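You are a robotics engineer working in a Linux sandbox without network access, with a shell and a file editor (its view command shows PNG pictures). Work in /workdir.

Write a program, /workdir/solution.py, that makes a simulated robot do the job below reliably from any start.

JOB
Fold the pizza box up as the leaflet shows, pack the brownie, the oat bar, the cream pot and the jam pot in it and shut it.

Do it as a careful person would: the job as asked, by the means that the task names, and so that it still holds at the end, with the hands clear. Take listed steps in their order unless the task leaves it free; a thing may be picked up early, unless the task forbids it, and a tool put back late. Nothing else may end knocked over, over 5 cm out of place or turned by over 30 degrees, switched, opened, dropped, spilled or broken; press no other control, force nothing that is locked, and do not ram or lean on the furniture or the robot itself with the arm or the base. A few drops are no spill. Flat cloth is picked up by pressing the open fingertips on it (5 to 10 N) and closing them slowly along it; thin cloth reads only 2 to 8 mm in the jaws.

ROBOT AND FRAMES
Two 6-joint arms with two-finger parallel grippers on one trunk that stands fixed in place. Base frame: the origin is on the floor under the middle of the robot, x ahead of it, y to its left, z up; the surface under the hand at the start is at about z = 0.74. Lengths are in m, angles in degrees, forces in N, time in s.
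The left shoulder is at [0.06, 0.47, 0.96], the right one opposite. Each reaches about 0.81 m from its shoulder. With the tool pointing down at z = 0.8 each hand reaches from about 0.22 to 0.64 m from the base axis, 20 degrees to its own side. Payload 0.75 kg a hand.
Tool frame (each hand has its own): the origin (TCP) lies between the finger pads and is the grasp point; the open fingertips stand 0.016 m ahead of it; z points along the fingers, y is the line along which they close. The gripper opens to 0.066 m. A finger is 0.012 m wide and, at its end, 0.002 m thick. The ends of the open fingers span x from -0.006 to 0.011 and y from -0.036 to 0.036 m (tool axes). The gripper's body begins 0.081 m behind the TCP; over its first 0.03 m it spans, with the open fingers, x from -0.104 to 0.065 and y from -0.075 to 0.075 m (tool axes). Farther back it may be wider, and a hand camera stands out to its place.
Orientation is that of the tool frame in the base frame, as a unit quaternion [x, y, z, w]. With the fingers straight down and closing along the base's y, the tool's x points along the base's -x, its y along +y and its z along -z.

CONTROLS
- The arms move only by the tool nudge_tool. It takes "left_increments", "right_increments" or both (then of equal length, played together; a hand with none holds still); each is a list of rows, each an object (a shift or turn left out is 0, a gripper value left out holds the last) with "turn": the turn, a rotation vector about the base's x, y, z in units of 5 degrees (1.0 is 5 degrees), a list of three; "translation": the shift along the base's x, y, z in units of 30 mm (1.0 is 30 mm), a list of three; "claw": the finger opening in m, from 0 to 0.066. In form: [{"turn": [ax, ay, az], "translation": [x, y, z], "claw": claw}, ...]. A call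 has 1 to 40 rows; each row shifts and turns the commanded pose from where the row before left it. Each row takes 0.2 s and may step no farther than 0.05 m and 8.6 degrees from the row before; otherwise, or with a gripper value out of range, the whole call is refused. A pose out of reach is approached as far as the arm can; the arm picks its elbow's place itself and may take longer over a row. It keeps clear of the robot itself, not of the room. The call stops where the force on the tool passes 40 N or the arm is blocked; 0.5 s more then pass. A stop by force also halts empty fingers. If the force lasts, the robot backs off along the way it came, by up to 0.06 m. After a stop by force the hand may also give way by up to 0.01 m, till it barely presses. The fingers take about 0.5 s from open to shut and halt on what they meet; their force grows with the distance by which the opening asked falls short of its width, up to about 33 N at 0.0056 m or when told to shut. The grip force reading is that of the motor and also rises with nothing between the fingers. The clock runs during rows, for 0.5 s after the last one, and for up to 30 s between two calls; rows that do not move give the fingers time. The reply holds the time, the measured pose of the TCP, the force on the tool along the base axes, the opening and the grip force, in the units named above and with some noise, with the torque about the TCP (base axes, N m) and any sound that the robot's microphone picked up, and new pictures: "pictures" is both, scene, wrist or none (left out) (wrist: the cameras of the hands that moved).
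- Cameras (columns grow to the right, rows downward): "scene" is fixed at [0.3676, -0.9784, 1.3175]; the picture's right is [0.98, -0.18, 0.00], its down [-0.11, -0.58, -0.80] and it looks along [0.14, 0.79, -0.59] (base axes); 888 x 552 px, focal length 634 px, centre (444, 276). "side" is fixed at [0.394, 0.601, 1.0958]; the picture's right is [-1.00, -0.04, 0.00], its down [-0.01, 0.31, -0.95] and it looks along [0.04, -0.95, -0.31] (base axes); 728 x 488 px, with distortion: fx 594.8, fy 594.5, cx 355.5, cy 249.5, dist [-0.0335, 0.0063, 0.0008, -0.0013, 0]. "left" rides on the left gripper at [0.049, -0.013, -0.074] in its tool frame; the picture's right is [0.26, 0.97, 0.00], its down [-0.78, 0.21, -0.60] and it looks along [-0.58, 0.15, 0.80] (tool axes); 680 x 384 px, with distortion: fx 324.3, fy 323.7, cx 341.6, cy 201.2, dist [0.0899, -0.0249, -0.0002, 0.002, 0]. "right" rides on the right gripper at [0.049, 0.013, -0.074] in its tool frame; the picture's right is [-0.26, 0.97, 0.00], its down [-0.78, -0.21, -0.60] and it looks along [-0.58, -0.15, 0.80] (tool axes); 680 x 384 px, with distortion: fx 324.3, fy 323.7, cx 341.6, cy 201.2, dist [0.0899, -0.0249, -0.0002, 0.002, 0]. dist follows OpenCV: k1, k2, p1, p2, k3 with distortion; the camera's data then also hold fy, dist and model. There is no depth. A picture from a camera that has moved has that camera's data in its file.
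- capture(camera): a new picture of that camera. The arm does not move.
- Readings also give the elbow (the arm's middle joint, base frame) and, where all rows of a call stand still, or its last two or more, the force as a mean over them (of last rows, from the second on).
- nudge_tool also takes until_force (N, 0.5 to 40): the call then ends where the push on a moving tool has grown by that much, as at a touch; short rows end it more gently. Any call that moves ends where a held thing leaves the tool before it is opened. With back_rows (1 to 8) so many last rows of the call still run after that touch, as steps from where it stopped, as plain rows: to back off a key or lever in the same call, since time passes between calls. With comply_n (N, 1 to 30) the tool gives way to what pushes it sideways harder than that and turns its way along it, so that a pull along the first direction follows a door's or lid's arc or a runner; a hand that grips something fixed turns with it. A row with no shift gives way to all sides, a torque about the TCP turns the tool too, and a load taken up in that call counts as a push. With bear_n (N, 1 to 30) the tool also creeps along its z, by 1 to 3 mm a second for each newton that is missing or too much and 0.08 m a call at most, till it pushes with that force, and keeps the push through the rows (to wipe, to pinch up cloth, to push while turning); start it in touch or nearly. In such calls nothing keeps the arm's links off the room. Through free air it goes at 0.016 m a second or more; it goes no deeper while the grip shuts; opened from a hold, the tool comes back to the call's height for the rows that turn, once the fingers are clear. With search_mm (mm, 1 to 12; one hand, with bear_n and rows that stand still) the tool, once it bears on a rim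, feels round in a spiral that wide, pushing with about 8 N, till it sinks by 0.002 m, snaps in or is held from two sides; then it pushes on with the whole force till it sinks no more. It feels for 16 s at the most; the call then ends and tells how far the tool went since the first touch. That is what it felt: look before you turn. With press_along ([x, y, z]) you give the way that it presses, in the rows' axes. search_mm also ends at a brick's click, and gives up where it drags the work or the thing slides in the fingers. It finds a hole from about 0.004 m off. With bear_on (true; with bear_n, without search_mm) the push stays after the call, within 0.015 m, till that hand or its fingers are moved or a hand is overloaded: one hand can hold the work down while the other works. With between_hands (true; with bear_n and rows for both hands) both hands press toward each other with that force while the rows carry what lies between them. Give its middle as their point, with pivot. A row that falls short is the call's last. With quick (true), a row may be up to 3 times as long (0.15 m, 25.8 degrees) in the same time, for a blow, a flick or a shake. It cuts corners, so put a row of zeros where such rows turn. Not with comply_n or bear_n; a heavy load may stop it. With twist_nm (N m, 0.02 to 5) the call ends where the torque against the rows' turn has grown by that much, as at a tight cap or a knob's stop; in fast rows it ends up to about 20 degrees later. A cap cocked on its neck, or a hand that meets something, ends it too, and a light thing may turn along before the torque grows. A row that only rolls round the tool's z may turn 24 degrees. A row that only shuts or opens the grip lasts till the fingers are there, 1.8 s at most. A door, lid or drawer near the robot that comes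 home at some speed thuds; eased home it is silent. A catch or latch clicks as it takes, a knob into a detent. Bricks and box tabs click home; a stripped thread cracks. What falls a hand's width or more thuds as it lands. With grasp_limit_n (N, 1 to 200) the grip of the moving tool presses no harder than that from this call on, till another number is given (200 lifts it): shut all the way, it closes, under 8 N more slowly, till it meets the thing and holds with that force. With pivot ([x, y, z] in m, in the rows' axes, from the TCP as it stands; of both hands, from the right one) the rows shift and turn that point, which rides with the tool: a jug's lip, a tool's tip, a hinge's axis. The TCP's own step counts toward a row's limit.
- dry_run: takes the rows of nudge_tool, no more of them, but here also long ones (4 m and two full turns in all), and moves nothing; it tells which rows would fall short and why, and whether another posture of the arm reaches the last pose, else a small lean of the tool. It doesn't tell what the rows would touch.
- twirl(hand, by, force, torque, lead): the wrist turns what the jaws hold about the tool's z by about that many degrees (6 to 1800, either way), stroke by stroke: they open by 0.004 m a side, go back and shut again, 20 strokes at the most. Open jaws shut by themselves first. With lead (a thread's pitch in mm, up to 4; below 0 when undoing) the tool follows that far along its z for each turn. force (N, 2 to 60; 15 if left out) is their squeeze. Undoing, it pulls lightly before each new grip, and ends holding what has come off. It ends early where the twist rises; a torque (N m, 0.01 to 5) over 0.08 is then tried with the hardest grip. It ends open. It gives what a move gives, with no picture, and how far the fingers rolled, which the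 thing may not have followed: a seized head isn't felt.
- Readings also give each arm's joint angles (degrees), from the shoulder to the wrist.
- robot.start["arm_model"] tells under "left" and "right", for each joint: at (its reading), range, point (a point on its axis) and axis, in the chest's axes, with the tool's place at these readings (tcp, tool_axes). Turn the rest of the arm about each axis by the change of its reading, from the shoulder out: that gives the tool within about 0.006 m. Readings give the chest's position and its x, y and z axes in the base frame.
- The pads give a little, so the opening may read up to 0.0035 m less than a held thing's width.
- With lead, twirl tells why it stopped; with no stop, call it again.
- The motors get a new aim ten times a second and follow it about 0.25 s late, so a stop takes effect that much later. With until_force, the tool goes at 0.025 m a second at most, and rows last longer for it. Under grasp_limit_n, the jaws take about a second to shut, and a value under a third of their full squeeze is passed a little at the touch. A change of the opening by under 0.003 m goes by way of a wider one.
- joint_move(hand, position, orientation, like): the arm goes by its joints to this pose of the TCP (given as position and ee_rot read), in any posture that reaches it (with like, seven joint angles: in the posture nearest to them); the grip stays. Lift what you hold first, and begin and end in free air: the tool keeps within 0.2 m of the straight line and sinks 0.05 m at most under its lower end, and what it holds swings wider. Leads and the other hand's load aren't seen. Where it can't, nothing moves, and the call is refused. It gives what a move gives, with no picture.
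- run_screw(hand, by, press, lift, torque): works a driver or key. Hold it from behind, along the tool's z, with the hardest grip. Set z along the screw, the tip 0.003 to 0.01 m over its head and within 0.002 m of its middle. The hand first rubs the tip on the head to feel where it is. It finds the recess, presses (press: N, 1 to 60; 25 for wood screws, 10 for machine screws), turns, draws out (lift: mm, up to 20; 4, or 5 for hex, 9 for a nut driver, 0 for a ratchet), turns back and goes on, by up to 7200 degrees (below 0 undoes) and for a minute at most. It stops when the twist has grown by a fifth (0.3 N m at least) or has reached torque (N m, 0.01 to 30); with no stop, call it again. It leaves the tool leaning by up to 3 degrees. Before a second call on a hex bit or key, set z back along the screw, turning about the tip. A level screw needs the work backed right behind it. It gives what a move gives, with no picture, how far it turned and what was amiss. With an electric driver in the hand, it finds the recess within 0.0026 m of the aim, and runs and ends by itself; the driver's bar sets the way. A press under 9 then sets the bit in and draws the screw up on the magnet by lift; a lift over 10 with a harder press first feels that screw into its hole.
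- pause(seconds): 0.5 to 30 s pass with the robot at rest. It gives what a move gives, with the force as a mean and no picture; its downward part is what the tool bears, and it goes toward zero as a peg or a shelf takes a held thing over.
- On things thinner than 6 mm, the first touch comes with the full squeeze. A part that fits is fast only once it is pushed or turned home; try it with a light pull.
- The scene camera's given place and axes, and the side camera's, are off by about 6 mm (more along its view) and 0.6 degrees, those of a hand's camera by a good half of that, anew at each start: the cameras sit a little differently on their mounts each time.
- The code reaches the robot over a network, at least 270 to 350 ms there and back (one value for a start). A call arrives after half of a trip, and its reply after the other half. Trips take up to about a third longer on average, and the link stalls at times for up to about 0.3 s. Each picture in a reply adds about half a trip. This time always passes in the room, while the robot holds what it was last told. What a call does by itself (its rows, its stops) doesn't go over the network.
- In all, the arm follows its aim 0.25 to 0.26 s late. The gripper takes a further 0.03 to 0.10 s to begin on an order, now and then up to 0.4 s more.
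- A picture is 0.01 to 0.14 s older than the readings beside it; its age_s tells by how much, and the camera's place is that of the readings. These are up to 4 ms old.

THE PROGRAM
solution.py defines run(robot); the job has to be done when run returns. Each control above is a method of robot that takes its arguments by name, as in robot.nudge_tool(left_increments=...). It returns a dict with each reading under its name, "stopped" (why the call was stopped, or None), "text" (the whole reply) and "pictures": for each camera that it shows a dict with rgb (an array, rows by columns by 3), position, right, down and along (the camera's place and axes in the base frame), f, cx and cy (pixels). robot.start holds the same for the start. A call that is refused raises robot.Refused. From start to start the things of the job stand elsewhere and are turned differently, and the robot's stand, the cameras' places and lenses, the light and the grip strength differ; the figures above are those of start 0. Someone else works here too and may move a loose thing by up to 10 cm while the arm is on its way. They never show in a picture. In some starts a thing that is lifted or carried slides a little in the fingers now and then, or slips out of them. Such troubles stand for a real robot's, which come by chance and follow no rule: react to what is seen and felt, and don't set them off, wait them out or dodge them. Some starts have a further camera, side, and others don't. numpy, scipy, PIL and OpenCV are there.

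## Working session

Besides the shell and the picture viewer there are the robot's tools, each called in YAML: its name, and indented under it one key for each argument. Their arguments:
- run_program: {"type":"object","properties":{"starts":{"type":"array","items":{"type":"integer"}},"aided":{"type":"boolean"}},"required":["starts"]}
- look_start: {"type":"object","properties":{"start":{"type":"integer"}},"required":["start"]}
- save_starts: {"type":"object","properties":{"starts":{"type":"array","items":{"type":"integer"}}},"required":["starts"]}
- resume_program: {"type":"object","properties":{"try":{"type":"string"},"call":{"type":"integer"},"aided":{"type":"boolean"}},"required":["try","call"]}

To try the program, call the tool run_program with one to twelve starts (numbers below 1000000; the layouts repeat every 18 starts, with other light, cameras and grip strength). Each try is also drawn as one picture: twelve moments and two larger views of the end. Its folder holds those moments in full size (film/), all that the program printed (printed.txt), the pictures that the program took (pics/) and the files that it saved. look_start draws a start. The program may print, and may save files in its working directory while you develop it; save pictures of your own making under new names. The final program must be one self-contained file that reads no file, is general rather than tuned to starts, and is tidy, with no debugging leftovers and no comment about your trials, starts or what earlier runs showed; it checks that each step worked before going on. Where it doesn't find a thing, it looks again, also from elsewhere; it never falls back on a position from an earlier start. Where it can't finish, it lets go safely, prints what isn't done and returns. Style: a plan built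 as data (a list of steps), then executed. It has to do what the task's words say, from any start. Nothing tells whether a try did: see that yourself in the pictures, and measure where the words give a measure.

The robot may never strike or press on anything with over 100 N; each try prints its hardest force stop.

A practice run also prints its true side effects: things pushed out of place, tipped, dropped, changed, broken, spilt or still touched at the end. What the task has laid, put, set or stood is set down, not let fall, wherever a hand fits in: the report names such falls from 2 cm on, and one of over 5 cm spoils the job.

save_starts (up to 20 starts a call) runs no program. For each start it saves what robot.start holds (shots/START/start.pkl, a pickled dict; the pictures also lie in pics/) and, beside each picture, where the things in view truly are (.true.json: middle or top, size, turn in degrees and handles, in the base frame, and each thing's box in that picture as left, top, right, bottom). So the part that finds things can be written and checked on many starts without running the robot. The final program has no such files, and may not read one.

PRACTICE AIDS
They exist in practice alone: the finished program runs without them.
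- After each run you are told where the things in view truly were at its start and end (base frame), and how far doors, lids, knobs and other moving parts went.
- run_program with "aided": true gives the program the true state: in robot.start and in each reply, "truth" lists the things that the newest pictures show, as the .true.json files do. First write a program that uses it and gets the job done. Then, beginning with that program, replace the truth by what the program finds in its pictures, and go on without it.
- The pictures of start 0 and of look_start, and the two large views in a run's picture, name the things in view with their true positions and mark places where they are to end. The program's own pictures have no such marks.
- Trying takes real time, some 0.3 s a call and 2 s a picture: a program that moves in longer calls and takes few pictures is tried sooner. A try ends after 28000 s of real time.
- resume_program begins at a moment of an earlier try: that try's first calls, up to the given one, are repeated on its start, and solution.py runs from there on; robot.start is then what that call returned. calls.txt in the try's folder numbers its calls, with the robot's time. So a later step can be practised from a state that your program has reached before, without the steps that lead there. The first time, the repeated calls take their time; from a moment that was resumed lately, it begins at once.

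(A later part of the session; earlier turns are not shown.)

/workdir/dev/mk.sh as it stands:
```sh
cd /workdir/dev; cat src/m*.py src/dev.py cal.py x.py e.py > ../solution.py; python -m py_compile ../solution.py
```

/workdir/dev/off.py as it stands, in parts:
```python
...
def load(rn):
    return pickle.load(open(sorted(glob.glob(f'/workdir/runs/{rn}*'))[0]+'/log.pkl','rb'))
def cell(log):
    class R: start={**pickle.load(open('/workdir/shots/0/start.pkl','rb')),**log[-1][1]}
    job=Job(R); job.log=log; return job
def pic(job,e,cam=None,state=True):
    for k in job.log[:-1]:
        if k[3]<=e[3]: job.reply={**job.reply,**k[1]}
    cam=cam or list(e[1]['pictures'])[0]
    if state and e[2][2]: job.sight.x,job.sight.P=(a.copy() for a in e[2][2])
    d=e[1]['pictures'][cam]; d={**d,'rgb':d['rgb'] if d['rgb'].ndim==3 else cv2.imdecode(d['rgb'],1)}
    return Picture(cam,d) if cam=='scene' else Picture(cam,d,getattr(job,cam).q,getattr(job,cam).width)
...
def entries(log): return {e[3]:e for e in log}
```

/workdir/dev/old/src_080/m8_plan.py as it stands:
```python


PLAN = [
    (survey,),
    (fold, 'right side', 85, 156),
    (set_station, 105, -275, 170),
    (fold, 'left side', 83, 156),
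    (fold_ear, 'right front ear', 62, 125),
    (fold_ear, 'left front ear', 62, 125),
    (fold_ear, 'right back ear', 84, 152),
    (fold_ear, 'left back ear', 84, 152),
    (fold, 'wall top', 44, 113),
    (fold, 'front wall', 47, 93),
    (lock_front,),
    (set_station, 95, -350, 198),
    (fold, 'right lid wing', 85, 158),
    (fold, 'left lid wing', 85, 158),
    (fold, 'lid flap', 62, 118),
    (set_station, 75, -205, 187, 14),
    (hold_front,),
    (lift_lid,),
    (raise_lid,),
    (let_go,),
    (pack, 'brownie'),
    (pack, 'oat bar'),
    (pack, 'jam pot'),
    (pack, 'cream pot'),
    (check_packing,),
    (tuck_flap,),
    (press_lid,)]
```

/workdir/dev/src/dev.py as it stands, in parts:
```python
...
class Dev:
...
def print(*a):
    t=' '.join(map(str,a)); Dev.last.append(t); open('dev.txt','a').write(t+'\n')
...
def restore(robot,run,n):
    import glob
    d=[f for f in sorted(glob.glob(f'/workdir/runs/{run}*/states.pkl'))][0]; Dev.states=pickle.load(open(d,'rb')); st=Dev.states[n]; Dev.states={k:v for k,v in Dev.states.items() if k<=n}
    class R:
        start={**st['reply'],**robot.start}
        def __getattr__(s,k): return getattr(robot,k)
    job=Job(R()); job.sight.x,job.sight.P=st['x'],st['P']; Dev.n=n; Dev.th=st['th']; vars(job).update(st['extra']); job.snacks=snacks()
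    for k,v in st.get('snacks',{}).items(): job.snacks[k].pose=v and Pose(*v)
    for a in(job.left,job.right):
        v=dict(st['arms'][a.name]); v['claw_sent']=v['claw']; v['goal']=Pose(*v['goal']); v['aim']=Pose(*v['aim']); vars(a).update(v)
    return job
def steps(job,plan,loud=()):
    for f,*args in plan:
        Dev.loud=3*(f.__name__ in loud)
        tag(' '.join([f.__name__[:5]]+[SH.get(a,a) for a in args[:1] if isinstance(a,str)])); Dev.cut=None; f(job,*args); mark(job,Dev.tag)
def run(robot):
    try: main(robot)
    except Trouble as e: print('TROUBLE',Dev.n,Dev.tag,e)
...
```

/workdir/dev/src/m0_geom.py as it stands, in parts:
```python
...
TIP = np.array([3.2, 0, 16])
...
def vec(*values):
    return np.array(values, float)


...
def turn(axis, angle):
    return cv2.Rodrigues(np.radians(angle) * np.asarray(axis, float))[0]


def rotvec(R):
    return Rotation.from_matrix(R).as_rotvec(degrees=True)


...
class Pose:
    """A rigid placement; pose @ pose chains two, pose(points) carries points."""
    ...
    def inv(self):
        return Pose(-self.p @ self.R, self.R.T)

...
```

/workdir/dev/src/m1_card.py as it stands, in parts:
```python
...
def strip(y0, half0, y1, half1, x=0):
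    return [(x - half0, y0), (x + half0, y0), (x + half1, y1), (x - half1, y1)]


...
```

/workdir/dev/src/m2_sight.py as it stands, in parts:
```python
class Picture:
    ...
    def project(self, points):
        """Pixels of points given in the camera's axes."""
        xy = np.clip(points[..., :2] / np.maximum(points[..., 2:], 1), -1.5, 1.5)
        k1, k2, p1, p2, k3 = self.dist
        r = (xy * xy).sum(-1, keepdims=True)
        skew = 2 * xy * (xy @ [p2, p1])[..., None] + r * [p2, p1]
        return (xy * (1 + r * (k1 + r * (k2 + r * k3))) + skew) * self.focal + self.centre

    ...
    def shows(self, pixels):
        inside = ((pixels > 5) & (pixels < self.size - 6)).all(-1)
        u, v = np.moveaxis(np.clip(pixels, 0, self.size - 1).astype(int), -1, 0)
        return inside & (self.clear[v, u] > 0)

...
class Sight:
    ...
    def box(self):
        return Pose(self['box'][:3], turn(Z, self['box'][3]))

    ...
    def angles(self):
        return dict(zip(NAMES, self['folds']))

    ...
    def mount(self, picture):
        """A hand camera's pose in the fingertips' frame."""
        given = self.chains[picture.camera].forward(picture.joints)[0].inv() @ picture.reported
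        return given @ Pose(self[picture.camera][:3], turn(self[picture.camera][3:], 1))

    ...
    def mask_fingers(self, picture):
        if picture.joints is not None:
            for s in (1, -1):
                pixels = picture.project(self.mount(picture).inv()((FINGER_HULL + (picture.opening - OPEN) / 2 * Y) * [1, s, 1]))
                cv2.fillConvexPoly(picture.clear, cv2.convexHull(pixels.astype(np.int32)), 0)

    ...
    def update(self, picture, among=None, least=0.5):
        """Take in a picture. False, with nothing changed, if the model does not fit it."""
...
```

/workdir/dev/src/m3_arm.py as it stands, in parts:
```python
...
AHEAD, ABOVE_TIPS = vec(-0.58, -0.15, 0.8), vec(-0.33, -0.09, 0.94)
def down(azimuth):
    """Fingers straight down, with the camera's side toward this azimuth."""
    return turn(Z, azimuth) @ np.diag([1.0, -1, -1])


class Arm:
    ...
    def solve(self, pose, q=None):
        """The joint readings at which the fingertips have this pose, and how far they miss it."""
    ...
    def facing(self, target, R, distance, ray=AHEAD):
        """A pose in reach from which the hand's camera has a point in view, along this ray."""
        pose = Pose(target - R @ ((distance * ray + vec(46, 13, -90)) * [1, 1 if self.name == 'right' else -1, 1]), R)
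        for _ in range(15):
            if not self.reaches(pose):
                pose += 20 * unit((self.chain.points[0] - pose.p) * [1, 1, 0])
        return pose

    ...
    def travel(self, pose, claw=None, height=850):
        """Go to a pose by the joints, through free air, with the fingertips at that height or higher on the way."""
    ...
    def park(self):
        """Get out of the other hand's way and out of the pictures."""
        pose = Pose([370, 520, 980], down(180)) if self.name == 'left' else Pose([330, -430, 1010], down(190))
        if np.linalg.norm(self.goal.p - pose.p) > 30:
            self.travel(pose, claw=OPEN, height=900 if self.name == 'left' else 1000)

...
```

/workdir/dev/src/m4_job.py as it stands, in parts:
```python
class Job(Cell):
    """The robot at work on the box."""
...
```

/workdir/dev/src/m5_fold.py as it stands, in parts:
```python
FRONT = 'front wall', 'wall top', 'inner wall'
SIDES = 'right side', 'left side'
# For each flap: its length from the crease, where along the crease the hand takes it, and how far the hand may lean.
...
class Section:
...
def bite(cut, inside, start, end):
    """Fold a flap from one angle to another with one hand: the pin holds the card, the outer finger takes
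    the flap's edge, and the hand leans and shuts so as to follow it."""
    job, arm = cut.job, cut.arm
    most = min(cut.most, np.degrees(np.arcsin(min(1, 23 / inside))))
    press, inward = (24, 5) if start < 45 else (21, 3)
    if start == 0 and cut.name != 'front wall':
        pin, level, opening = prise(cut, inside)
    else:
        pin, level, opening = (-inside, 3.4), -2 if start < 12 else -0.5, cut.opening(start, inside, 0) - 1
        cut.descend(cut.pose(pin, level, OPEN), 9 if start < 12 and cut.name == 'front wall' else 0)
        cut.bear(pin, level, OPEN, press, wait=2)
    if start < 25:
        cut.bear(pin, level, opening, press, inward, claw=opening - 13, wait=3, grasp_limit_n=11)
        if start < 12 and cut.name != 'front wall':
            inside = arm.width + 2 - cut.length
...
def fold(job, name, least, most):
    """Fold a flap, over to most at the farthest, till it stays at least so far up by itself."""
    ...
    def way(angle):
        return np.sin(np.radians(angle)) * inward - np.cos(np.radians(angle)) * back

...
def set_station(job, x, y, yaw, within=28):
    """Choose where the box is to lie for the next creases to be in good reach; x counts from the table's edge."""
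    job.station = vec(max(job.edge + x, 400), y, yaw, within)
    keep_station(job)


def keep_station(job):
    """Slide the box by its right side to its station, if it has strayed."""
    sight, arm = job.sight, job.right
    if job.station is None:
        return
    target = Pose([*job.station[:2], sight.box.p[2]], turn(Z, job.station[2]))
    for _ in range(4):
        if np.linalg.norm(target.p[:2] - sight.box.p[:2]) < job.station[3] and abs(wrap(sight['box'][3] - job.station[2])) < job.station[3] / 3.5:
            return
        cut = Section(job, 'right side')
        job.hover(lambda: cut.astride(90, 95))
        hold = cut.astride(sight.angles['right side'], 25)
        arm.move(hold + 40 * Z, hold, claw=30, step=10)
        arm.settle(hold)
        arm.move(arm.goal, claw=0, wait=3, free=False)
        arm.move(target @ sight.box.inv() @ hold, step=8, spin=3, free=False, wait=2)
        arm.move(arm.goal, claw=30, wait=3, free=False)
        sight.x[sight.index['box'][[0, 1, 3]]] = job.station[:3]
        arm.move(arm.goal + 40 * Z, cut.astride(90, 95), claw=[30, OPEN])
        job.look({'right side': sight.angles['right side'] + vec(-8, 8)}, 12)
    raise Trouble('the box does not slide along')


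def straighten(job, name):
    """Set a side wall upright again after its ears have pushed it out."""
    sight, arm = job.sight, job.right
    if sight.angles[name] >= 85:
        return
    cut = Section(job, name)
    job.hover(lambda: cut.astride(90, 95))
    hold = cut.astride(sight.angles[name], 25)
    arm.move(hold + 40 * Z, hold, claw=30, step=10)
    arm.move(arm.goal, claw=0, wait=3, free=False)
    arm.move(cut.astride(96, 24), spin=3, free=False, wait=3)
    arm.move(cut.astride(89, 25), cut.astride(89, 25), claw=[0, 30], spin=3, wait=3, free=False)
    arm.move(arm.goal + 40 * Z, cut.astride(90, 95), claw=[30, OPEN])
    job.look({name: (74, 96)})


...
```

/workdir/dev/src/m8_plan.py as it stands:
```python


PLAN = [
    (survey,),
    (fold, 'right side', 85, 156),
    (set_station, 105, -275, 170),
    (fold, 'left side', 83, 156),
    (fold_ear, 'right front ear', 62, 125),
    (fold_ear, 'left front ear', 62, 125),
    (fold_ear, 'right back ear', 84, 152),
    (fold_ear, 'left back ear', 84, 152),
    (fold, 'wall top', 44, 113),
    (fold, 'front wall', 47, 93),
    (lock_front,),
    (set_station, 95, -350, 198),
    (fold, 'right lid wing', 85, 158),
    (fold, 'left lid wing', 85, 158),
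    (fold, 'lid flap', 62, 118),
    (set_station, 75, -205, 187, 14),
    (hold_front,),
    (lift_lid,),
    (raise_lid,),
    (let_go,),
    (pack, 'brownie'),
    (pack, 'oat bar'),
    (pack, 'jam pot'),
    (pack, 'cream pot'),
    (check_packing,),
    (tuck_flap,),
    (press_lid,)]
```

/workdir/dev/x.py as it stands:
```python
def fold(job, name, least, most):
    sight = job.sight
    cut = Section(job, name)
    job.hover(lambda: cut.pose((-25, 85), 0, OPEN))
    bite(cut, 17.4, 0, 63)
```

View /workdir/dev/a.png

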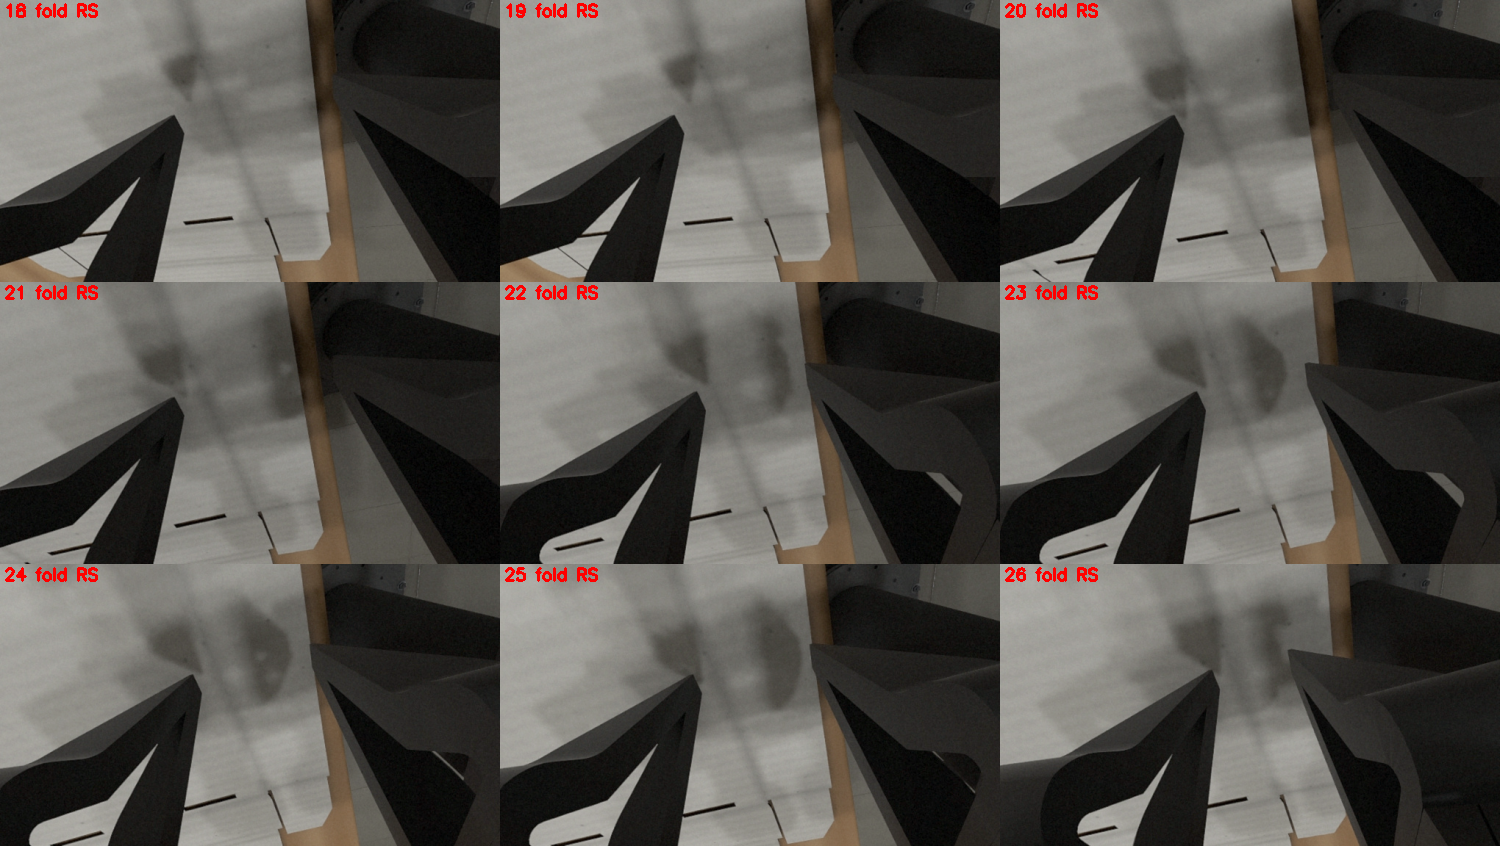

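```bash
cd /workdir/dev; python - <<'E'
import pickle
log=pickle.load(open('/workdir/runs/089_start15/log.pkl','rb'))
for e in log:
    if e[3] in (16,19,21): print(e[3],e[1]['text'][:1200]); print({k:v for k,v in e[1].items() if k not in('text','pictures','truth') and not k.startswith('left')}); print(e[2][1])
E
cat dry.py | head -30
```

```text
16 clock: 40.9
left_position: [0.3708, 0.5207, 1.0025]
left_ee_rot: [0.0, 1.0, -0.01, 0.002]
left_wrist_force: [2.0, 0.1, -0.3]
left_torque: [0.04, 0.05, 0.0]
left_gripper_width: 0.066
left_finger_force: 0.0
left_joint angles: [-10.0, -7.2, 0.0, 109.4, 1.1, 77.8, -10.2]
left_elbow: [0.0809, 0.474, 1.265]
right_position: [0.2555, -0.1996, 0.7698]
right_ee_rot: [-0.688, 0.725, -0.027, 0.029]
right_wrist_force: [1.7, 1.5, 3.1]
right_torque: [-0.19, 0.16, -0.03]
right_gripper_width: 0.066
right_finger_force: 0.0
right_joint angles: [56.3, 20.5, 0.0, 126.4, -7.3, 30.8, -24.6]
right_elbow: [0.1488, -0.336, 1.2199]
right hand out of reach, approached as far as the arm can: row 1 (row 1: the arm would meet the robot's body; short by 0.005 m and 0.0 degrees)
right joints allow a turn about the tool's z of: [150.0, 0.0]
chest position: [-0.0001, -0.0, 0.96]
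chest axes: [[1.0, 0.0, 0.0], [0.0, 1.0, 0.0], [0.0, 0.0, 1.0]]
{'stopped': None, 'clock': 40.9, 'right_position': [0.2555, -0.1996, 0.7698], 'right_ee_rot': [-0.688, 0.725, -0.027, 0.029], 'right_wrist_force': [1.7, 1.5, 3.1], 'right_torque': [-0.19, 0.16, -0.03], 'right_gripper_width': 0.066, 'right_finger_force': 0.0, 'right_joint angles': [56.3, 20.5, 0.0, 126.4, -7.3, 30.8, -24.6], 'right_elbow': [0.1488, -0.336, 1.2199], 'right hand out of reach, approached as far as the arm can': "row 1 (row 1: the arm would meet the robot's body; short by 0.005 m and 0.0 degrees)", "right joints allow a turn about the tool's z of": [150.0, 0.0], 'chest position': [-0.0001, -0.0, 0.96], 'chest axes': [[1.0, 0.0, 0.0], [0.0, 1.0, 0.0], [0.0, 0.0, 1.0]]}
{'right_increments': [{'translation': [-0.005586565293607275, 0.003753116985206854, -0.2398444861355453], 'turn': [0.041663640399524526, -0.02584039624410451, -0.017122011927422836], 'claw': 0.066}, {'translation': [0.0, 0.0, 0.0], 'turn': [-1.6429865079111476e-14, 0.0, -1.9278320601321578e-17], 'claw': 0.066}], 'pictures': 'wrist'}
19 clock: 44.5
left_position: [0.3709, 0.5209, 1.0026]
left_ee_rot: [0.0, 1.0, -0.01, 0.003]
left_wrist_force: [1.4, 0.2, -0.2]
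left_torque: [0.05, 0.05, -0.02]
left_gripper_width: 0.066
left_finger_force: 0.1
left_joint angles: [-10.0, -7.3, 0.0, 109.4, 1.1, 77.8, -10.2]
left_elbow: [0.0809, 0.474, 1.265]
right_position: [0.2548, -0.2003, 0.7693]
right_ee_rot: [-0.688, 0.724, -0.027, 0.028]
right_wrist_force: [1.9, 0.8, 2.7]
right_torque: [-0.17, 0.09, -0.05]
right_gripper_width: 0.066
right_finger_force: 0.0
right_joint angles: [56.4, 20.5, 0.0, 126.5, -7.3, 30.8, -24.6]
right_elbow: [0.1488, -0.336, 1.2199]
right hand out of reach, approached as far as the arm can: row 1 (row 1: the arm would meet the robot's body; short by 0.004 m and 1.0 degrees)
right joints allow a turn about the tool's z of: [150.0, 0.0]
chest position: [-0.0001, -0.0, 0.96]
chest axes: [[1.0, 0.0, 0.0], [0.0, 1.0, 0.0], [0.0, 0.0, 1.0]]
{'stopped': None, 'clock': 44.5, 'right_position': [0.2548, -0.2003, 0.7693], 'right_ee_rot': [-0.688, 0.724, -0.027, 0.028], 'right_wrist_force': [1.9, 0.8, 2.7], 'right_torque': [-0.17, 0.09, -0.05], 'right_gripper_width': 0.066, 'right_finger_force': 0.0, 'right_joint angles': [56.4, 20.5, 0.0, 126.5, -7.3, 30.8, -24.6], 'right_elbow': [0.1488, -0.336, 1.2199], 'right hand out of reach, approached as far as the arm can': "row 1 (row 1: the arm would meet the robot's body; short by 0.004 m and 1.0 degrees)", "right joints allow a turn about the tool's z of": [150.0, 0.0], 'chest position': [-0.0001, -0.0, 0.96], 'chest axes': [[1.0, 0.0, 0.0], [0.0, 1.0, 0.0], [0.0, 0.0, 1.0]]}
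{'right_increments': [{'translation': [-0.05259348108079488, -0.08063741588452729, -0.10638425516253089], 'turn': [-0.09396057515652372, 0.060381936635672304, 0.0049063665022242055], 'claw': 0.066}, {'translation': [-0.052744418572300826, -0.08099272180438959, -0.08861350860848158], 'turn': [-0.0939975397734333, 0.06029941383924866, 0.0049006704703393545], 'claw': 0.066}, {'translation': [-0.053163146703785934, -0.08161557087405337, -0.08747232943107595], 'turn': [-0.09396957906707301, 0.06034162163404254, 0.004922707785734613], 'claw': 0.066}], 'pictures': 'wrist'}
21 clock: 47.5
left_position: [0.3709, 0.5209, 1.0027]
left_ee_rot: [0.0, 1.0, -0.01, 0.003]
left_wrist_force: [1.1, 0.2, -0.7]
left_torque: [0.0, 0.04, 0.01]
left_gripper_width: 0.066
left_finger_force: 0.0
left_joint angles: [-10.0, -7.3, 0.0, 109.4, 1.1, 77.8, -10.2]
left_elbow: [0.0809, 0.474, 1.265]
right_position: [0.2513, -0.205, 0.7684]
right_ee_rot: [-0.686, 0.727, 0.009, -0.02]
right_wrist_force: [-2.3, -2.4, -1.5]
right_torque: [0.12, -0.09, 0.01]
right_gripper_width: 0.066
right_finger_force: 0.1
right_joint angles: [53.3, 21.7, 0.0, 124.2, 2.3, 36.2, -35.3]
right_elbow: [0.159, -0.3369, 1.2171]
right joints allow a turn about the tool's z of: [210.0, -140.0]
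chest position: [-0.0001, -0.0, 0.96]
chest axes: [[1.0, 0.0, 0.0], [0.0, 1.0, 0.0], [0.0, 0.0, 1.0]]
{'stopped': None, 'clock': 47.5, 'right_position': [0.2513, -0.205, 0.7684], 'right_ee_rot': [-0.686, 0.727, 0.009, -0.02], 'right_wrist_force': [-2.3, -2.4, -1.5], 'right_torque': [0.12, -0.09, 0.01], 'right_gripper_width': 0.066, 'right_finger_force': 0.1, 'right_joint angles': [53.3, 21.7, 0.0, 124.2, 2.3, 36.2, -35.3], 'right_elbow': [0.159, -0.3369, 1.2171], "right joints allow a turn about the tool's z of": [210.0, -140.0], 'chest position': [-0.0001, -0.0, 0.96], 'chest axes': [[1.0, 0.0, 0.0], [0.0, 1.0, 0.0], [0.0, 0.0, 1.0]]}
{'right_increments': [{'translation': [0.06079614507299785, 0.0568000487067773, 0.3368717700230036], 'turn': [0.10730471768496644, 0.40887265299712683, -0.007637566191885138], 'claw': 0.066}, {'translation': [-0.00936057544073492, -0.011624566995638474, -0.012465122811966012], 'turn': [-0.013559154313376828, 0.011146388792144619, -0.0012285684206272348], 'claw': 0.066}, {'translation': [-0.009369777666591025, -0.011636584102200231, -0.012438545626885874], 'turn': [-0.013560194152306939, 0.011145020803663738, -0.0012295497677939327], 'claw': 0.066}], 'pictures': 'wrist'}
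from off import *
import json
log=load('077'); E=entries(log); job=cell(log); p=pic(job,E[738]); S=job.sight; job.edge=260
for st in range(18):
    T={}
    for f in glob.glob(f'/workdir/shots/{st}/pics/*.true.json'):
        d=json.load(open(f)); d=d if isinstance(d,list) else d.get('things',d.get('truth'))
        T.update({t['name']:t for t in d})
    for n,s in job.snacks.items(): s.pose=Pose([*(1000*np.array(T[n]['centre'][:2])),745],turn(Z,T[n]['yaw'])) if n in T else None
    out=str(st)
    for n,s in job.snacks.items():
        if not s.pose: continue
        try: arm,t,l,c=next_move(job,s); out+=f" | {n[:3]} {s.pose.p[:2].round()} {arm.name[0]}{c} t{np.degrees(np.arccos(-t.R[2,2])):.0f} r{room(job,s,t):.0f}"
        except Trouble: out+=f" | {n[:3]} {s.pose.p[:2].round()} {T[n]['yaw']} FAIL"
    print(out)
for n,s in job.snacks.items(): s.pose=None
for n,s in job.snacks.items():
    for az in (120,90,150,240,270,210):
        s.pose=Pose(relay(job),turn(Z,az)); arm,t,l,c=next_move(job,s); print(n[:3],az,arm.name[0],c,'%.0f %.0f'%(np.degrees(np.arccos(-t.R[2,2])),room(job,s,t)),end='; ')
    s.pose=S.box@Pose([*s.spot[:2],3],turn(Z,s.spot[2])); print(packed(job,s),room(job,s,l))
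s=job.snacks['jam pot']; print(spot(S,p,s,Pose(relay(job)),100).p)
print(job.left.solve(Pose([370,520,980],down(180))))
```

```bash
cd /workdir/dev; cat > t26.py <<'E'
import pickle,glob,sys,re
import numpy as np
for run in sorted(sum((glob.glob(f'/workdir/runs/{a}_*') for a in sys.argv[1:]),[])):
    try: log=pickle.load(open(run+'/log.pkl','rb'))
    except Exception: continue
    last=None
    for e in log:
        for k,v in e[1].items():
            if 'out of reach' in k:
                h=k.split()[0]; key=(e[0],re.sub(r'row \d+|rows [\d, to]+|short by.*|\(|\)|:','',v).strip()[:60])
                if key!=last: print(run[-11:],e[3],e[0],h[0],np.round(1000*np.array(e[1][h+'_position'])),np.round(e[1][h+'_joint angles']).astype(int)[[0,1,3,4,5,6]],v[:130])
                last=key
E
python t26.py 080 089
```

```text
080_start15 16 fold RS r [ 255. -200.  770.] [ 56  20 127  -7  31 -25] row 1 (row 1: the arm would meet the robot's body; short by 0.005 m and 0.0 degrees)
089_start15 16 fold RS r [ 256. -200.  770.] [ 56  20 126  -7  31 -25] row 1 (row 1: the arm would meet the robot's body; short by 0.005 m and 0.0 degrees)
```

```bash
cd /workdir/dev; : > x.py; cat > e.py <<'E'
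def main(robot):
    job=Job(robot); Dev.job=job; arm=job.right; job.left.park()
    for az,lean in [(90,0),(90,-5),(-90,-5),(120,-5),(60,-5),(180,0),(0,0)]:
        arm.travel(Pose([340,-250,850],down(az))); line=f'{az} {lean}: '
        for y in (-400,-300,-260,-220,-180,-140,-60):
            now=arm.aim; lo,hi=150,330
            while hi-lo>6:
                x=(lo+hi)/2; to=Pose([x,y,740],turn(Y,lean)@down(az))
                rep=robot.dry_run(right_increments=[{'translation':((to(-TIP)-now(-TIP))/30).tolist(),'turn':(rotvec(to.R@now.R.T)/5).tolist()}])
                if 'short' in rep['text'] and 'short by' in rep['text']: lo=x; why=rep['text']
                else: hi=x; ok=rep['text']
            line+=f' {y}:{hi:.0f}'
        Dev.say(line)
    Dev.say(why); Dev.say(ok)
E
sh mk.sh
```

```text
(no output)
```

run_program:
  starts: [15]
  aided: true

```text
start 15: the program ran to its end; ended at 110 s after 254 calls; force stops 0; side effects: none; picture: runs/090_start15/film.png
truly, at the start (base frame, m): pizza box middle [0.36, -0.21, 0.741], turned 178.0 degrees; brownie middle [0.532, 0.143, 0.757], turned -94.0 degrees; pizza box inside top [0.36, -0.211, 0.743], turned 178.0 degrees; oat bar middle [0.516, 0.052, 0.755], turned -11.0 degrees; cream pot middle [0.423, 0.159, 0.755], turned -98.0 degrees; jam pot middle [0.41, 0.069, 0.755], turned -98.0 degrees; pizza box back wall middle [0.356, -0.323, 0.741], turned to -0.0 degrees (shut 90.0, open 0.0); pizza box right side middle [0.252, -0.206, 0.741], turned to 0.0 degrees (shut 90.0, open 0.0); pizza box left side middle [0.468, -0.213, 0.741], turned to 0.0 degrees (shut 90.0, open 0.0); pizza box front wall middle [0.364, -0.096, 0.741], turned to -0.0 degrees (shut 90.0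, open 0.0); pizza box wall top middle [0.365, -0.072, 0.741], turned to 0.0 degrees (shut 90.0, open 0.0); pizza box right back ear middle [0.248, -0.318, 0.741], turned to 0.0 degrees (shut 90.0, open 0.0); pizza box left back ear middle [0.464, -0.326, 0.741], turned to 0.0 degrees (shut 90.0, open 0.0); pizza box right front ear middle [0.256, -0.091, 0.741], turned to -0.0 degrees (shut 90.0, open 0.0); pizza box left front ear middle [0.472, -0.098, 0.741], turned to -0.0 degrees (shut 90.0, open 0.0); pizza box inner wall middle [0.366, -0.047, 0.741], turned to 0.0 degrees (shut 90.0, open 0.0)
truly, at the end (base frame, m): pizza box middle [0.36, -0.21, 0.741], turned 178.0 degrees; brownie middle [0.532, 0.143, 0.757], turned -94.0 degrees; pizza box inside top [0.36, -0.211, 0.743], turned 178.0 degrees; oat bar middle [0.516, 0.052, 0.755], turned -11.0 degrees; cream pot middle [0.423, 0.159, 0.755], turned -98.0 degrees; jam pot middle [0.41, 0.069, 0.755], turned -98.0 degrees; pizza box back wall middle [0.356, -0.323, 0.741], turned to -0.0 degrees (shut 90.0, open 0.0); pizza box right side middle [0.252, -0.206, 0.741], turned to 0.0 degrees (shut 90.0, open 0.0); pizza box right back ear middle [0.248, -0.318, 0.741], turned to 0.0 degrees (shut 90.0, open 0.0); pizza box left side middle [0.468, -0.213, 0.741], turned to 0.0 degrees (shut 90.0, open 0.0); pizza box left back ear middle [0.464, -0.326, 0.741], turned to 0.0 degrees (shut 90.0, open 0.0); pizza box front wall middle [0.364, -0.096, 0.741], turned to -0.0 degrees (shut 90.0, open 0.0); pizza box right front ear middle [0.256, -0.091, 0.741], turned to -0.0 degrees (shut 90.0, open 0.0); pizza box lid middle [0.352, -0.431, 0.741], turned to 0.0 degrees (shut 90.0, open 0.0); pizza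 box wall top middle [0.365, -0.072, 0.741], turned to 0.0 degrees (shut 90.0, open 0.0); pizza box right lid wing middle [0.253, -0.43, 0.741], turned to 0.0 degrees (shut 90.0, open 0.0)
truly, parts that move: pizza box back wall turns from 90 (shut) to 0 (open) degrees: -0 at the start, -0 to -0 on the way, -0 at the end; pizza box right side turns from 90 (shut) to 0 (open) degrees: 0 at the start, 0 to 0 on the way, 0 at the end; pizza box left side turns from 90 (shut) to 0 (open) degrees: 0 at the start, 0 to 0 on the way, 0 at the end; pizza box front wall turns from 90 (shut) to 0 (open) degrees: -0 at the start, -0 to -0 on the way, -0 at the end; pizza box wall top turns from 90 (shut) to 0 (open) degrees: 0 at the start, 0 to 0 on the way, 0 at the end; pizza box right back ear turns from 90 (shut) to 0 (open) degrees: 0 at the start, 0 to 0 on the way, 0 at the end; pizza box left back ear turns from 90 (shut) to 0 (open) degrees: 0 at the start, 0 to 0 on the way, 0 at the end; pizza box right front ear turns from 90 (shut) to 0 (open) degrees: -0 at the start, -0 to -0 on the way, -0 at the end
90 0:  -400:251 -300:251 -260:251 -220:251 -180:251 -140:251 -60:251
90 -5:  -400:262 -300:262 -260:262 -220:262 -180:262 -140:262 -60:262
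-90 -5:  -400:262 -300:262 -260:262 -220:262 -180:262 -140:262 -60:262
120 -5:  -400:257 -300:257 -260:257 -220:257 -180:257 -140:257 -60:257
60 -5:  -400:262 -300:262 -260:262 -220:291 -180:313 -140:330 -60:330
180 0:  -400:234 -300:229 -260:229 -220:229 -180:229 -140:229 -60:234
0 0:  -400:279 -300:206 -260:206 -220:206 -180:206 -140:206 -60:206
right hand would fall short: row 1 (row 1: the arm would meet the robot's body; short by 0.009 m and 0.0 degrees; no clear posture reaches the last pose from here; it does with the tool turned by [-11.0, 11.0, 0.0] degrees about the base axes)
every row is in reach

END  box=[ 360. -210.  741.] 178.0 tilt=0
```

```bash
cd /workdir/dev; python - <<'E'
s=open('src/m5_fold.py').read()
s=s.replace('''    most = min(cut.most, np.degrees(np.arcsin(min(1, 23 / inside))))
''','''    most = min(cut.most, np.degrees(np.arcsin(min(1, 23 / inside))))
    while most > 15 and arm.solve(cut.pose((-inside - 8, 0), most, 20))[1] > 1:
        most -= 2
''')
s=s.replace('''def keep_station(job):
    """Slide the box by its right side to its station, if it has strayed."""
    sight, arm = job.sight, job.right
''','''def make_room(job):
    """If the right side lies too near the robot or the table's edge for the hand, fold up the left side and draw the box away by that."""
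    if job.sight.box([136, 0, 0])[0] < max(job.edge - 10, 240):
        fold(job, 'left side', 70, 156)
        set_station(job, 165, -275, 175)


def keep_station(job):
    """Slide the box by a side to its station, if it has strayed."""
    sight, arm = job.sight, job.right
    side = 'right side' if sight.angles['right side'] > 60 else 'left side'
''')
i=s.index('def keep_station'); j=s.index('def straighten')
b=s[i:j]; k=b.index('    if job.station is None')
b=b[:k]+b[k:].replace("'right side'","side")
s=s[:i]+b+s[j:]
open('src/m5_fold.py','w').write(s)
s=open('src/m8_plan.py').read()
s=s.replace("    (survey,),\n","    (survey,),\n    (make_room,),\n")
open('src/m8_plan.py','w').write(s)
E
cat off.py; cat > t27.py <<'E'
from off import *
import json
log=load('080_start12'); E=entries(log); job=cell(log); S=job.sight
n=[k for k,e in E.items() if 'left' in (e[1].get('pictures') or {})][-1]; p=pic(job,E[n],'left') if pic.__code__.co_argcount>2 else pic(job,E[n]); print(n,p.camera)
S.mask_fingers(p); mount=S.mount(p)
ys,xs=np.mgrid[420:-120:-20,260:700:20]
def cover(place,az=None,dist=350):
    arm=job.left; point=vec(*place,745); way=arm.chain.points[0]-point
    pose=arm.facing(point,down(np.degrees(np.arctan2(way[1],way[0])) if az is None else az),dist,ABOVE_TIPS)
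    ok=np.ones(xs.shape,bool)
    for dx,dy in[(30,30),(-30,30),(30,-30),(-30,-30)]:
        ok&=p.shows(p.project((pose@mount).inv()(np.dstack([xs+dx,ys+dy,np.full(xs.shape,765)]))))
    return ok&(np.abs(xs-place[0])<220)&(np.abs(ys-place[1])<220),pose
import sys
views=eval(sys.argv[1]); maps=[cover(*v) for v in views]
for v,m in zip(views,maps): print(v,m[1].p.round(),job.left.solve(m[1])[0].round())
for r in range(xs.shape[0]): print('%4d'%ys[r,0],'  '.join(''.join('#' if c else '.' for c in m[0][r]) for m in maps))
E
python t27.py "[((470,130),),((470,250),),((540,0),),((380,60),),((560,200),),((330,220),)]"
```

```text
import sys,pickle,glob,time
exec(''.join(open(f).read() for f in sorted(glob.glob('/workdir/dev/src/m*.py'))+['/workdir/dev/x.py']))
np.set_printoptions(precision=1,suppress=True,linewidth=200)
def load(rn):
    return pickle.load(open(sorted(glob.glob(f'/workdir/runs/{rn}*'))[0]+'/log.pkl','rb'))
def cell(log):
    class R: start={**pickle.load(open('/workdir/shots/0/start.pkl','rb')),**log[-1][1]}
    job=Job(R); job.log=log; return job
def pic(job,e,cam=None,state=True):
    for k in job.log[:-1]:
        if k[3]<=e[3]: job.reply={**job.reply,**k[1]}
    cam=cam or list(e[1]['pictures'])[0]
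    if state and e[2][2]: job.sight.x,job.sight.P=(a.copy() for a in e[2][2])
    d=e[1]['pictures'][cam]; d={**d,'rgb':d['rgb'] if d['rgb'].ndim==3 else cv2.imdecode(d['rgb'],1)}
    return Picture(cam,d) if cam=='scene' else Picture(cam,d,getattr(job,cam).q,getattr(job,cam).width)
def tr(e): return {t['name'].replace('pizza box ',''):t for t in e[1].get('truth',[])}

def draw(S,p,among=None,scale=1.5):
    S.mask_fingers(p); n,_,px,nm,_=S.outline(p,among); im=cv2.resize(np.ascontiguousarray((255*(p.rgb[:,:,::-1]/255.)**.8).astype(np.uint8)),None,fx=scale,fy=scale)
    if len(n):
        off,found,lit=p.edges(px,nm,2.5)
        for q,o,f,l in zip(px,off,found,lit): cv2.circle(im,tuple(((q+.5)*scale).astype(int)),1,(0,255,0) if f and abs(o)<1.5 else (0,0,255) if l else (255,0,0),-1)
    return im
def show(ims,cols=2):
    h=max(i.shape[0] for i in ims); w=max(i.shape[1] for i in ims); ims=[np.pad(i,((0,h-i.shape[0]),(0,w-i.shape[1]),(0,0))) for i in ims]
    while len(ims)%cols: ims.append(ims[0]*0)
    cv2.imwrite('/workdir/dev/a.png',np.vstack([np.hstack(ims[r:r+cols]) for r in range(0,len(ims),cols)]))
def entries(log): return {e[3]:e for e in log}Traceback (most recent call last):
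  File "/workdir/dev/t27.py", line 4, in <module>
    n=[k for k,e in E.items() if 'left' in (e[1].get('pictures') or {})][-1]; p=pic(job,E[n],'left') if pic.__code__.co_argcount>2 else pic(job,E[n]); print(n,p.camera)
                                                                                ~~~^^^^^^^^^^^^^^^^^
  File "/workdir/dev/off.py", line 13, in pic
    if state and e[2][2]: job.sight.x,job.sight.P=(a.copy() for a in e[2][2])
                 ~~~~^^^
TypeError: 'NoneType' object is not subscriptable
```

```bash
cd /workdir/dev; sed -i "s/if 'left' in (e\[1\]/if k>0 and 'left' in (e[1]/" t27.py; python t27.py "[((470,130),),((470,250),),((540,0),),((380,60),),((560,200),),((330,220),)]"
```

```text
646 left
((470, 130),) [405. 160. 984.] [43. 23. 70. -3. 88.  4.]
((470, 250),) [400. 267. 984.] [32.  9. 90. -3. 82.  5.]
((540, 0),) [422.  93. 984.] [47. 38. 45. -3. 98.  4.]
((380, 60),) [323. 103. 984.] [56. 20. 74. -3. 87.  4.]
((560, 200),) [490. 217. 984.] [32. 31. 56. -3. 93.  4.]
((330, 220),) [266. 254. 984.] [ 48.  -9. 111.  -3.  79.   6.]
 420 ......................  ...........####.......  ......................  ......................  ......................  .......########.......
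 400 ......................  ..........####........  ......................  ......................  ................#####.  ......#######.........
 380 ......................  ..........###.........  ......................  ......................  ...............#####..  ......######..........
 360 ......................  ..........###.........  ......................  ......................  ...............####...  .....#####............
 340 ..............#######.  ..........####........  ......................  ......................  ...............###....  .....###..............
 320 .............#######..  .........####.........  ......................  ......................  ..............###.....  ....###...............
 300 .............#####....  .........####.........  ......................  ......................  ..............#####...  ....####..............
 280 ............#####.....  .........#############  ......................  ......................  ..............####....  ...#####..............
 260 ............###.......  ........##############  ......................  ............#####.....  ..............###.....  ..#####...............
 240 ...........###........  ........##############  ......................  ...........######.....  .............######...  ..######..............
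 220 ...........###........  ........##############  ......................  ..........#######.....  .............#########  .#########............
 200 ..........#####.......  ........##############  .............#####....  .........#######......  .............#########  .#############........
 180 ..........####........  ........##############  .............###......  ........######........  .............#########  ###############.......
 160 .........#####........  .......#..#..#########  ............###.......  ........###...........  ............##########  ###############.......
 140 .........#######......  ..............########  ...........####.......  .......###............  ............##########  .#..###########.......
 120 ........#############.  ...............#######  ...........#####......  ......#####...........  ..............#..#####  .....##########.......
 100 ........##############  ................######  ..........#####.......  .....######...........  ..................####  ......#########.......
  80 .......###############  ......#..........#####  ..........#####.......  ....######............  ...........#.......###  ......#########.......
  60 ........#..###########  ......#...........####  .........#######......  ....#######...........  ...........#........##  .......########.......
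  40 ............##########  ......#............###  .........###########..  ...#########..........  ...........#.........#  .......########.......
  20 .............#########  ......................  ........##############  ..############........  ...........#..........  ........#######.......
   0 .....#.......#########  ......................  ........##.###########  ..##.############.....  ...........#..........  ......................
 -20 ..............########  ......................  .........#..##########  ......###########.....  ......................  ......................
 -40 ...............#######  ......................  ............##########  ......###########.....  ......................  ......................
 -60 ....#..........#######  ......................  .............#########  .......##########.....  ......................  ......................
 -80 ................######  ......................  .............#########  .......##########.....  ......................  ......................
-100 ......................  ......................  ..............########  ........#########.....  ......................  ......................
```

```bash
cd /workdir/dev; python - <<'E'
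s=open('t27.py').read()
s=s[:s.index('import sys\nviews')]+'''
import glob
pts=[]
for st in range(18):
    T={}
    for f in glob.glob(f'/workdir/shots/{st}/pics/*.true.json'):
        d=json.load(open(f)); d=d if isinstance(d,list) else d.get('things',d.get('truth'))
        T.update({t['name']:t for t in d})
    pts+=[1000*np.array(T[n]['centre'][:2]) for n in job.snacks if n in T]
pts=np.array(pts); W=sum(np.exp(-((xs-x)**2+(ys-y)**2)/2/35**2) for x,y in pts)+0.25*((xs>=280)&(xs<=660)&(ys>=-60)&(ys<=380))
C={(x,y):cover((x,y))[0] for x in range(240,600,40) for y in range(0,420,40)}
left=W.copy(); tot=np.zeros(W.shape,int)
for k in range(9):
    b=max(C,key=lambda c:(left*C[c]).sum()); left=left*np.where(C[b],0.12,1); tot+=C[b]; print(b,cover(b)[1].p.round(),job.left.solve(cover(b)[1])[0].round(),'%.2f %.2f'%((W*(tot>0)).sum()/W.sum(),(W*(tot>1)).sum()/W.sum())); del C[b]
for r in range(xs.shape[0]): print('%4d'%ys[r,0],''.join(str(c) for c in tot[r]),''.join(str(min(9,int(c))) for c in W[r]))
'''
open('t28.py','w').write(s)
E
python t28.py
```

```text
646 left
(360, 240) [294. 268. 984.] [ 42.  -7. 109.  -3.  79.   5.] 0.61 0.00
(360, 120) [301. 161. 984.] [53.  9. 91. -3. 82.  5.] 0.85 0.23
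(440, 240) [371. 260. 984.] [35.  5. 95. -3. 81.  5.] 0.94 0.53
(280, 200) [222. 242. 984.] [ 56. -12. 115.  -3.  79.   6.] 0.95 0.75
(480, 160) [413. 186. 984.] [40. 20. 73. -3. 87.  4.] 0.97 0.84
(480, 280) [409. 292. 984.] [28.  8. 91. -3. 82.  5.] 0.99 0.88
(280, 120) [227. 169. 984.] [ 62.  -0. 102.  -3.  79.   5.] 0.99 0.92
(440, 120) [376. 153. 984.] [46. 19. 75. -3. 86.  4.] 0.99 0.95
(320, 320) [251. 339. 984.] [ 36. -22. 123.  -3.  80.   7.] 1.00 0.97
 420 0011110111333110000000 0000000000000000000000
 400 0011112223432100000000 0000000000000000000000
 380 0011112223332100000000 0000000100000000000000
 360 0111122222331111111100 0000011111111000000000
 340 0111233334432211110000 0000011222211111000000
 320 0112233344446544322211 0000112222222221100000
 300 0122332345555544222111 0001122333333332110000
 280 1122323445575533211111 0001233344444433210000
 260 1223343455576632222211 0011234556666543210000
 240 1122343566786642222211 0012345678988653211000
 220 1123324564665533222211 0012346799999864211100
 200 1133323444655533222211 0012356899999975321110
 180 1233334356555533222211 0012357999999986421110
 160 2223333355454433333322 0012357999999997431100
 140 2223332454555433233322 0001347999999987531100
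 120 2223322355554543223322 0001246899999886531000
 100 1133333455553444333322 0001246899998776431000
  80 1233334435444444333322 0001235789987765421000
  60 1232434433443445333311 0000124567776654321000
  40 0122333433443344333311 0000112455555543210000
  20 0112224333442223222211 0000011234444442100000
   0 0111223333342223222211 0000001122223332100000
 -20 0111121222222222222211 0000000011112221100000
 -40 0011121222222222122211 0000000000001111000000
 -60 0021111222221222111100 0000000000000000000000
 -80 0011111122221222111100 0000000000000000000000
-100 0000000000000000000000 0000000000000000000000
```

```bash
cd /workdir/dev; grep -h "spot.* 220 " ../runs/080_start*/dev.log | awk '{print}' | sed 's/ inbox.*//; s/ z=.*//' | sed -E 's/^  spot [0-9]+ pack [a-z ]+ ([lr]) /\1 /' | sort -k2,2 -k5,5 | awk '{printf "%s\n",$0}' | cut -c1-70 | paste - - | column -t -s$'\t' | head -70
```

```text
bash: column: command not found
```

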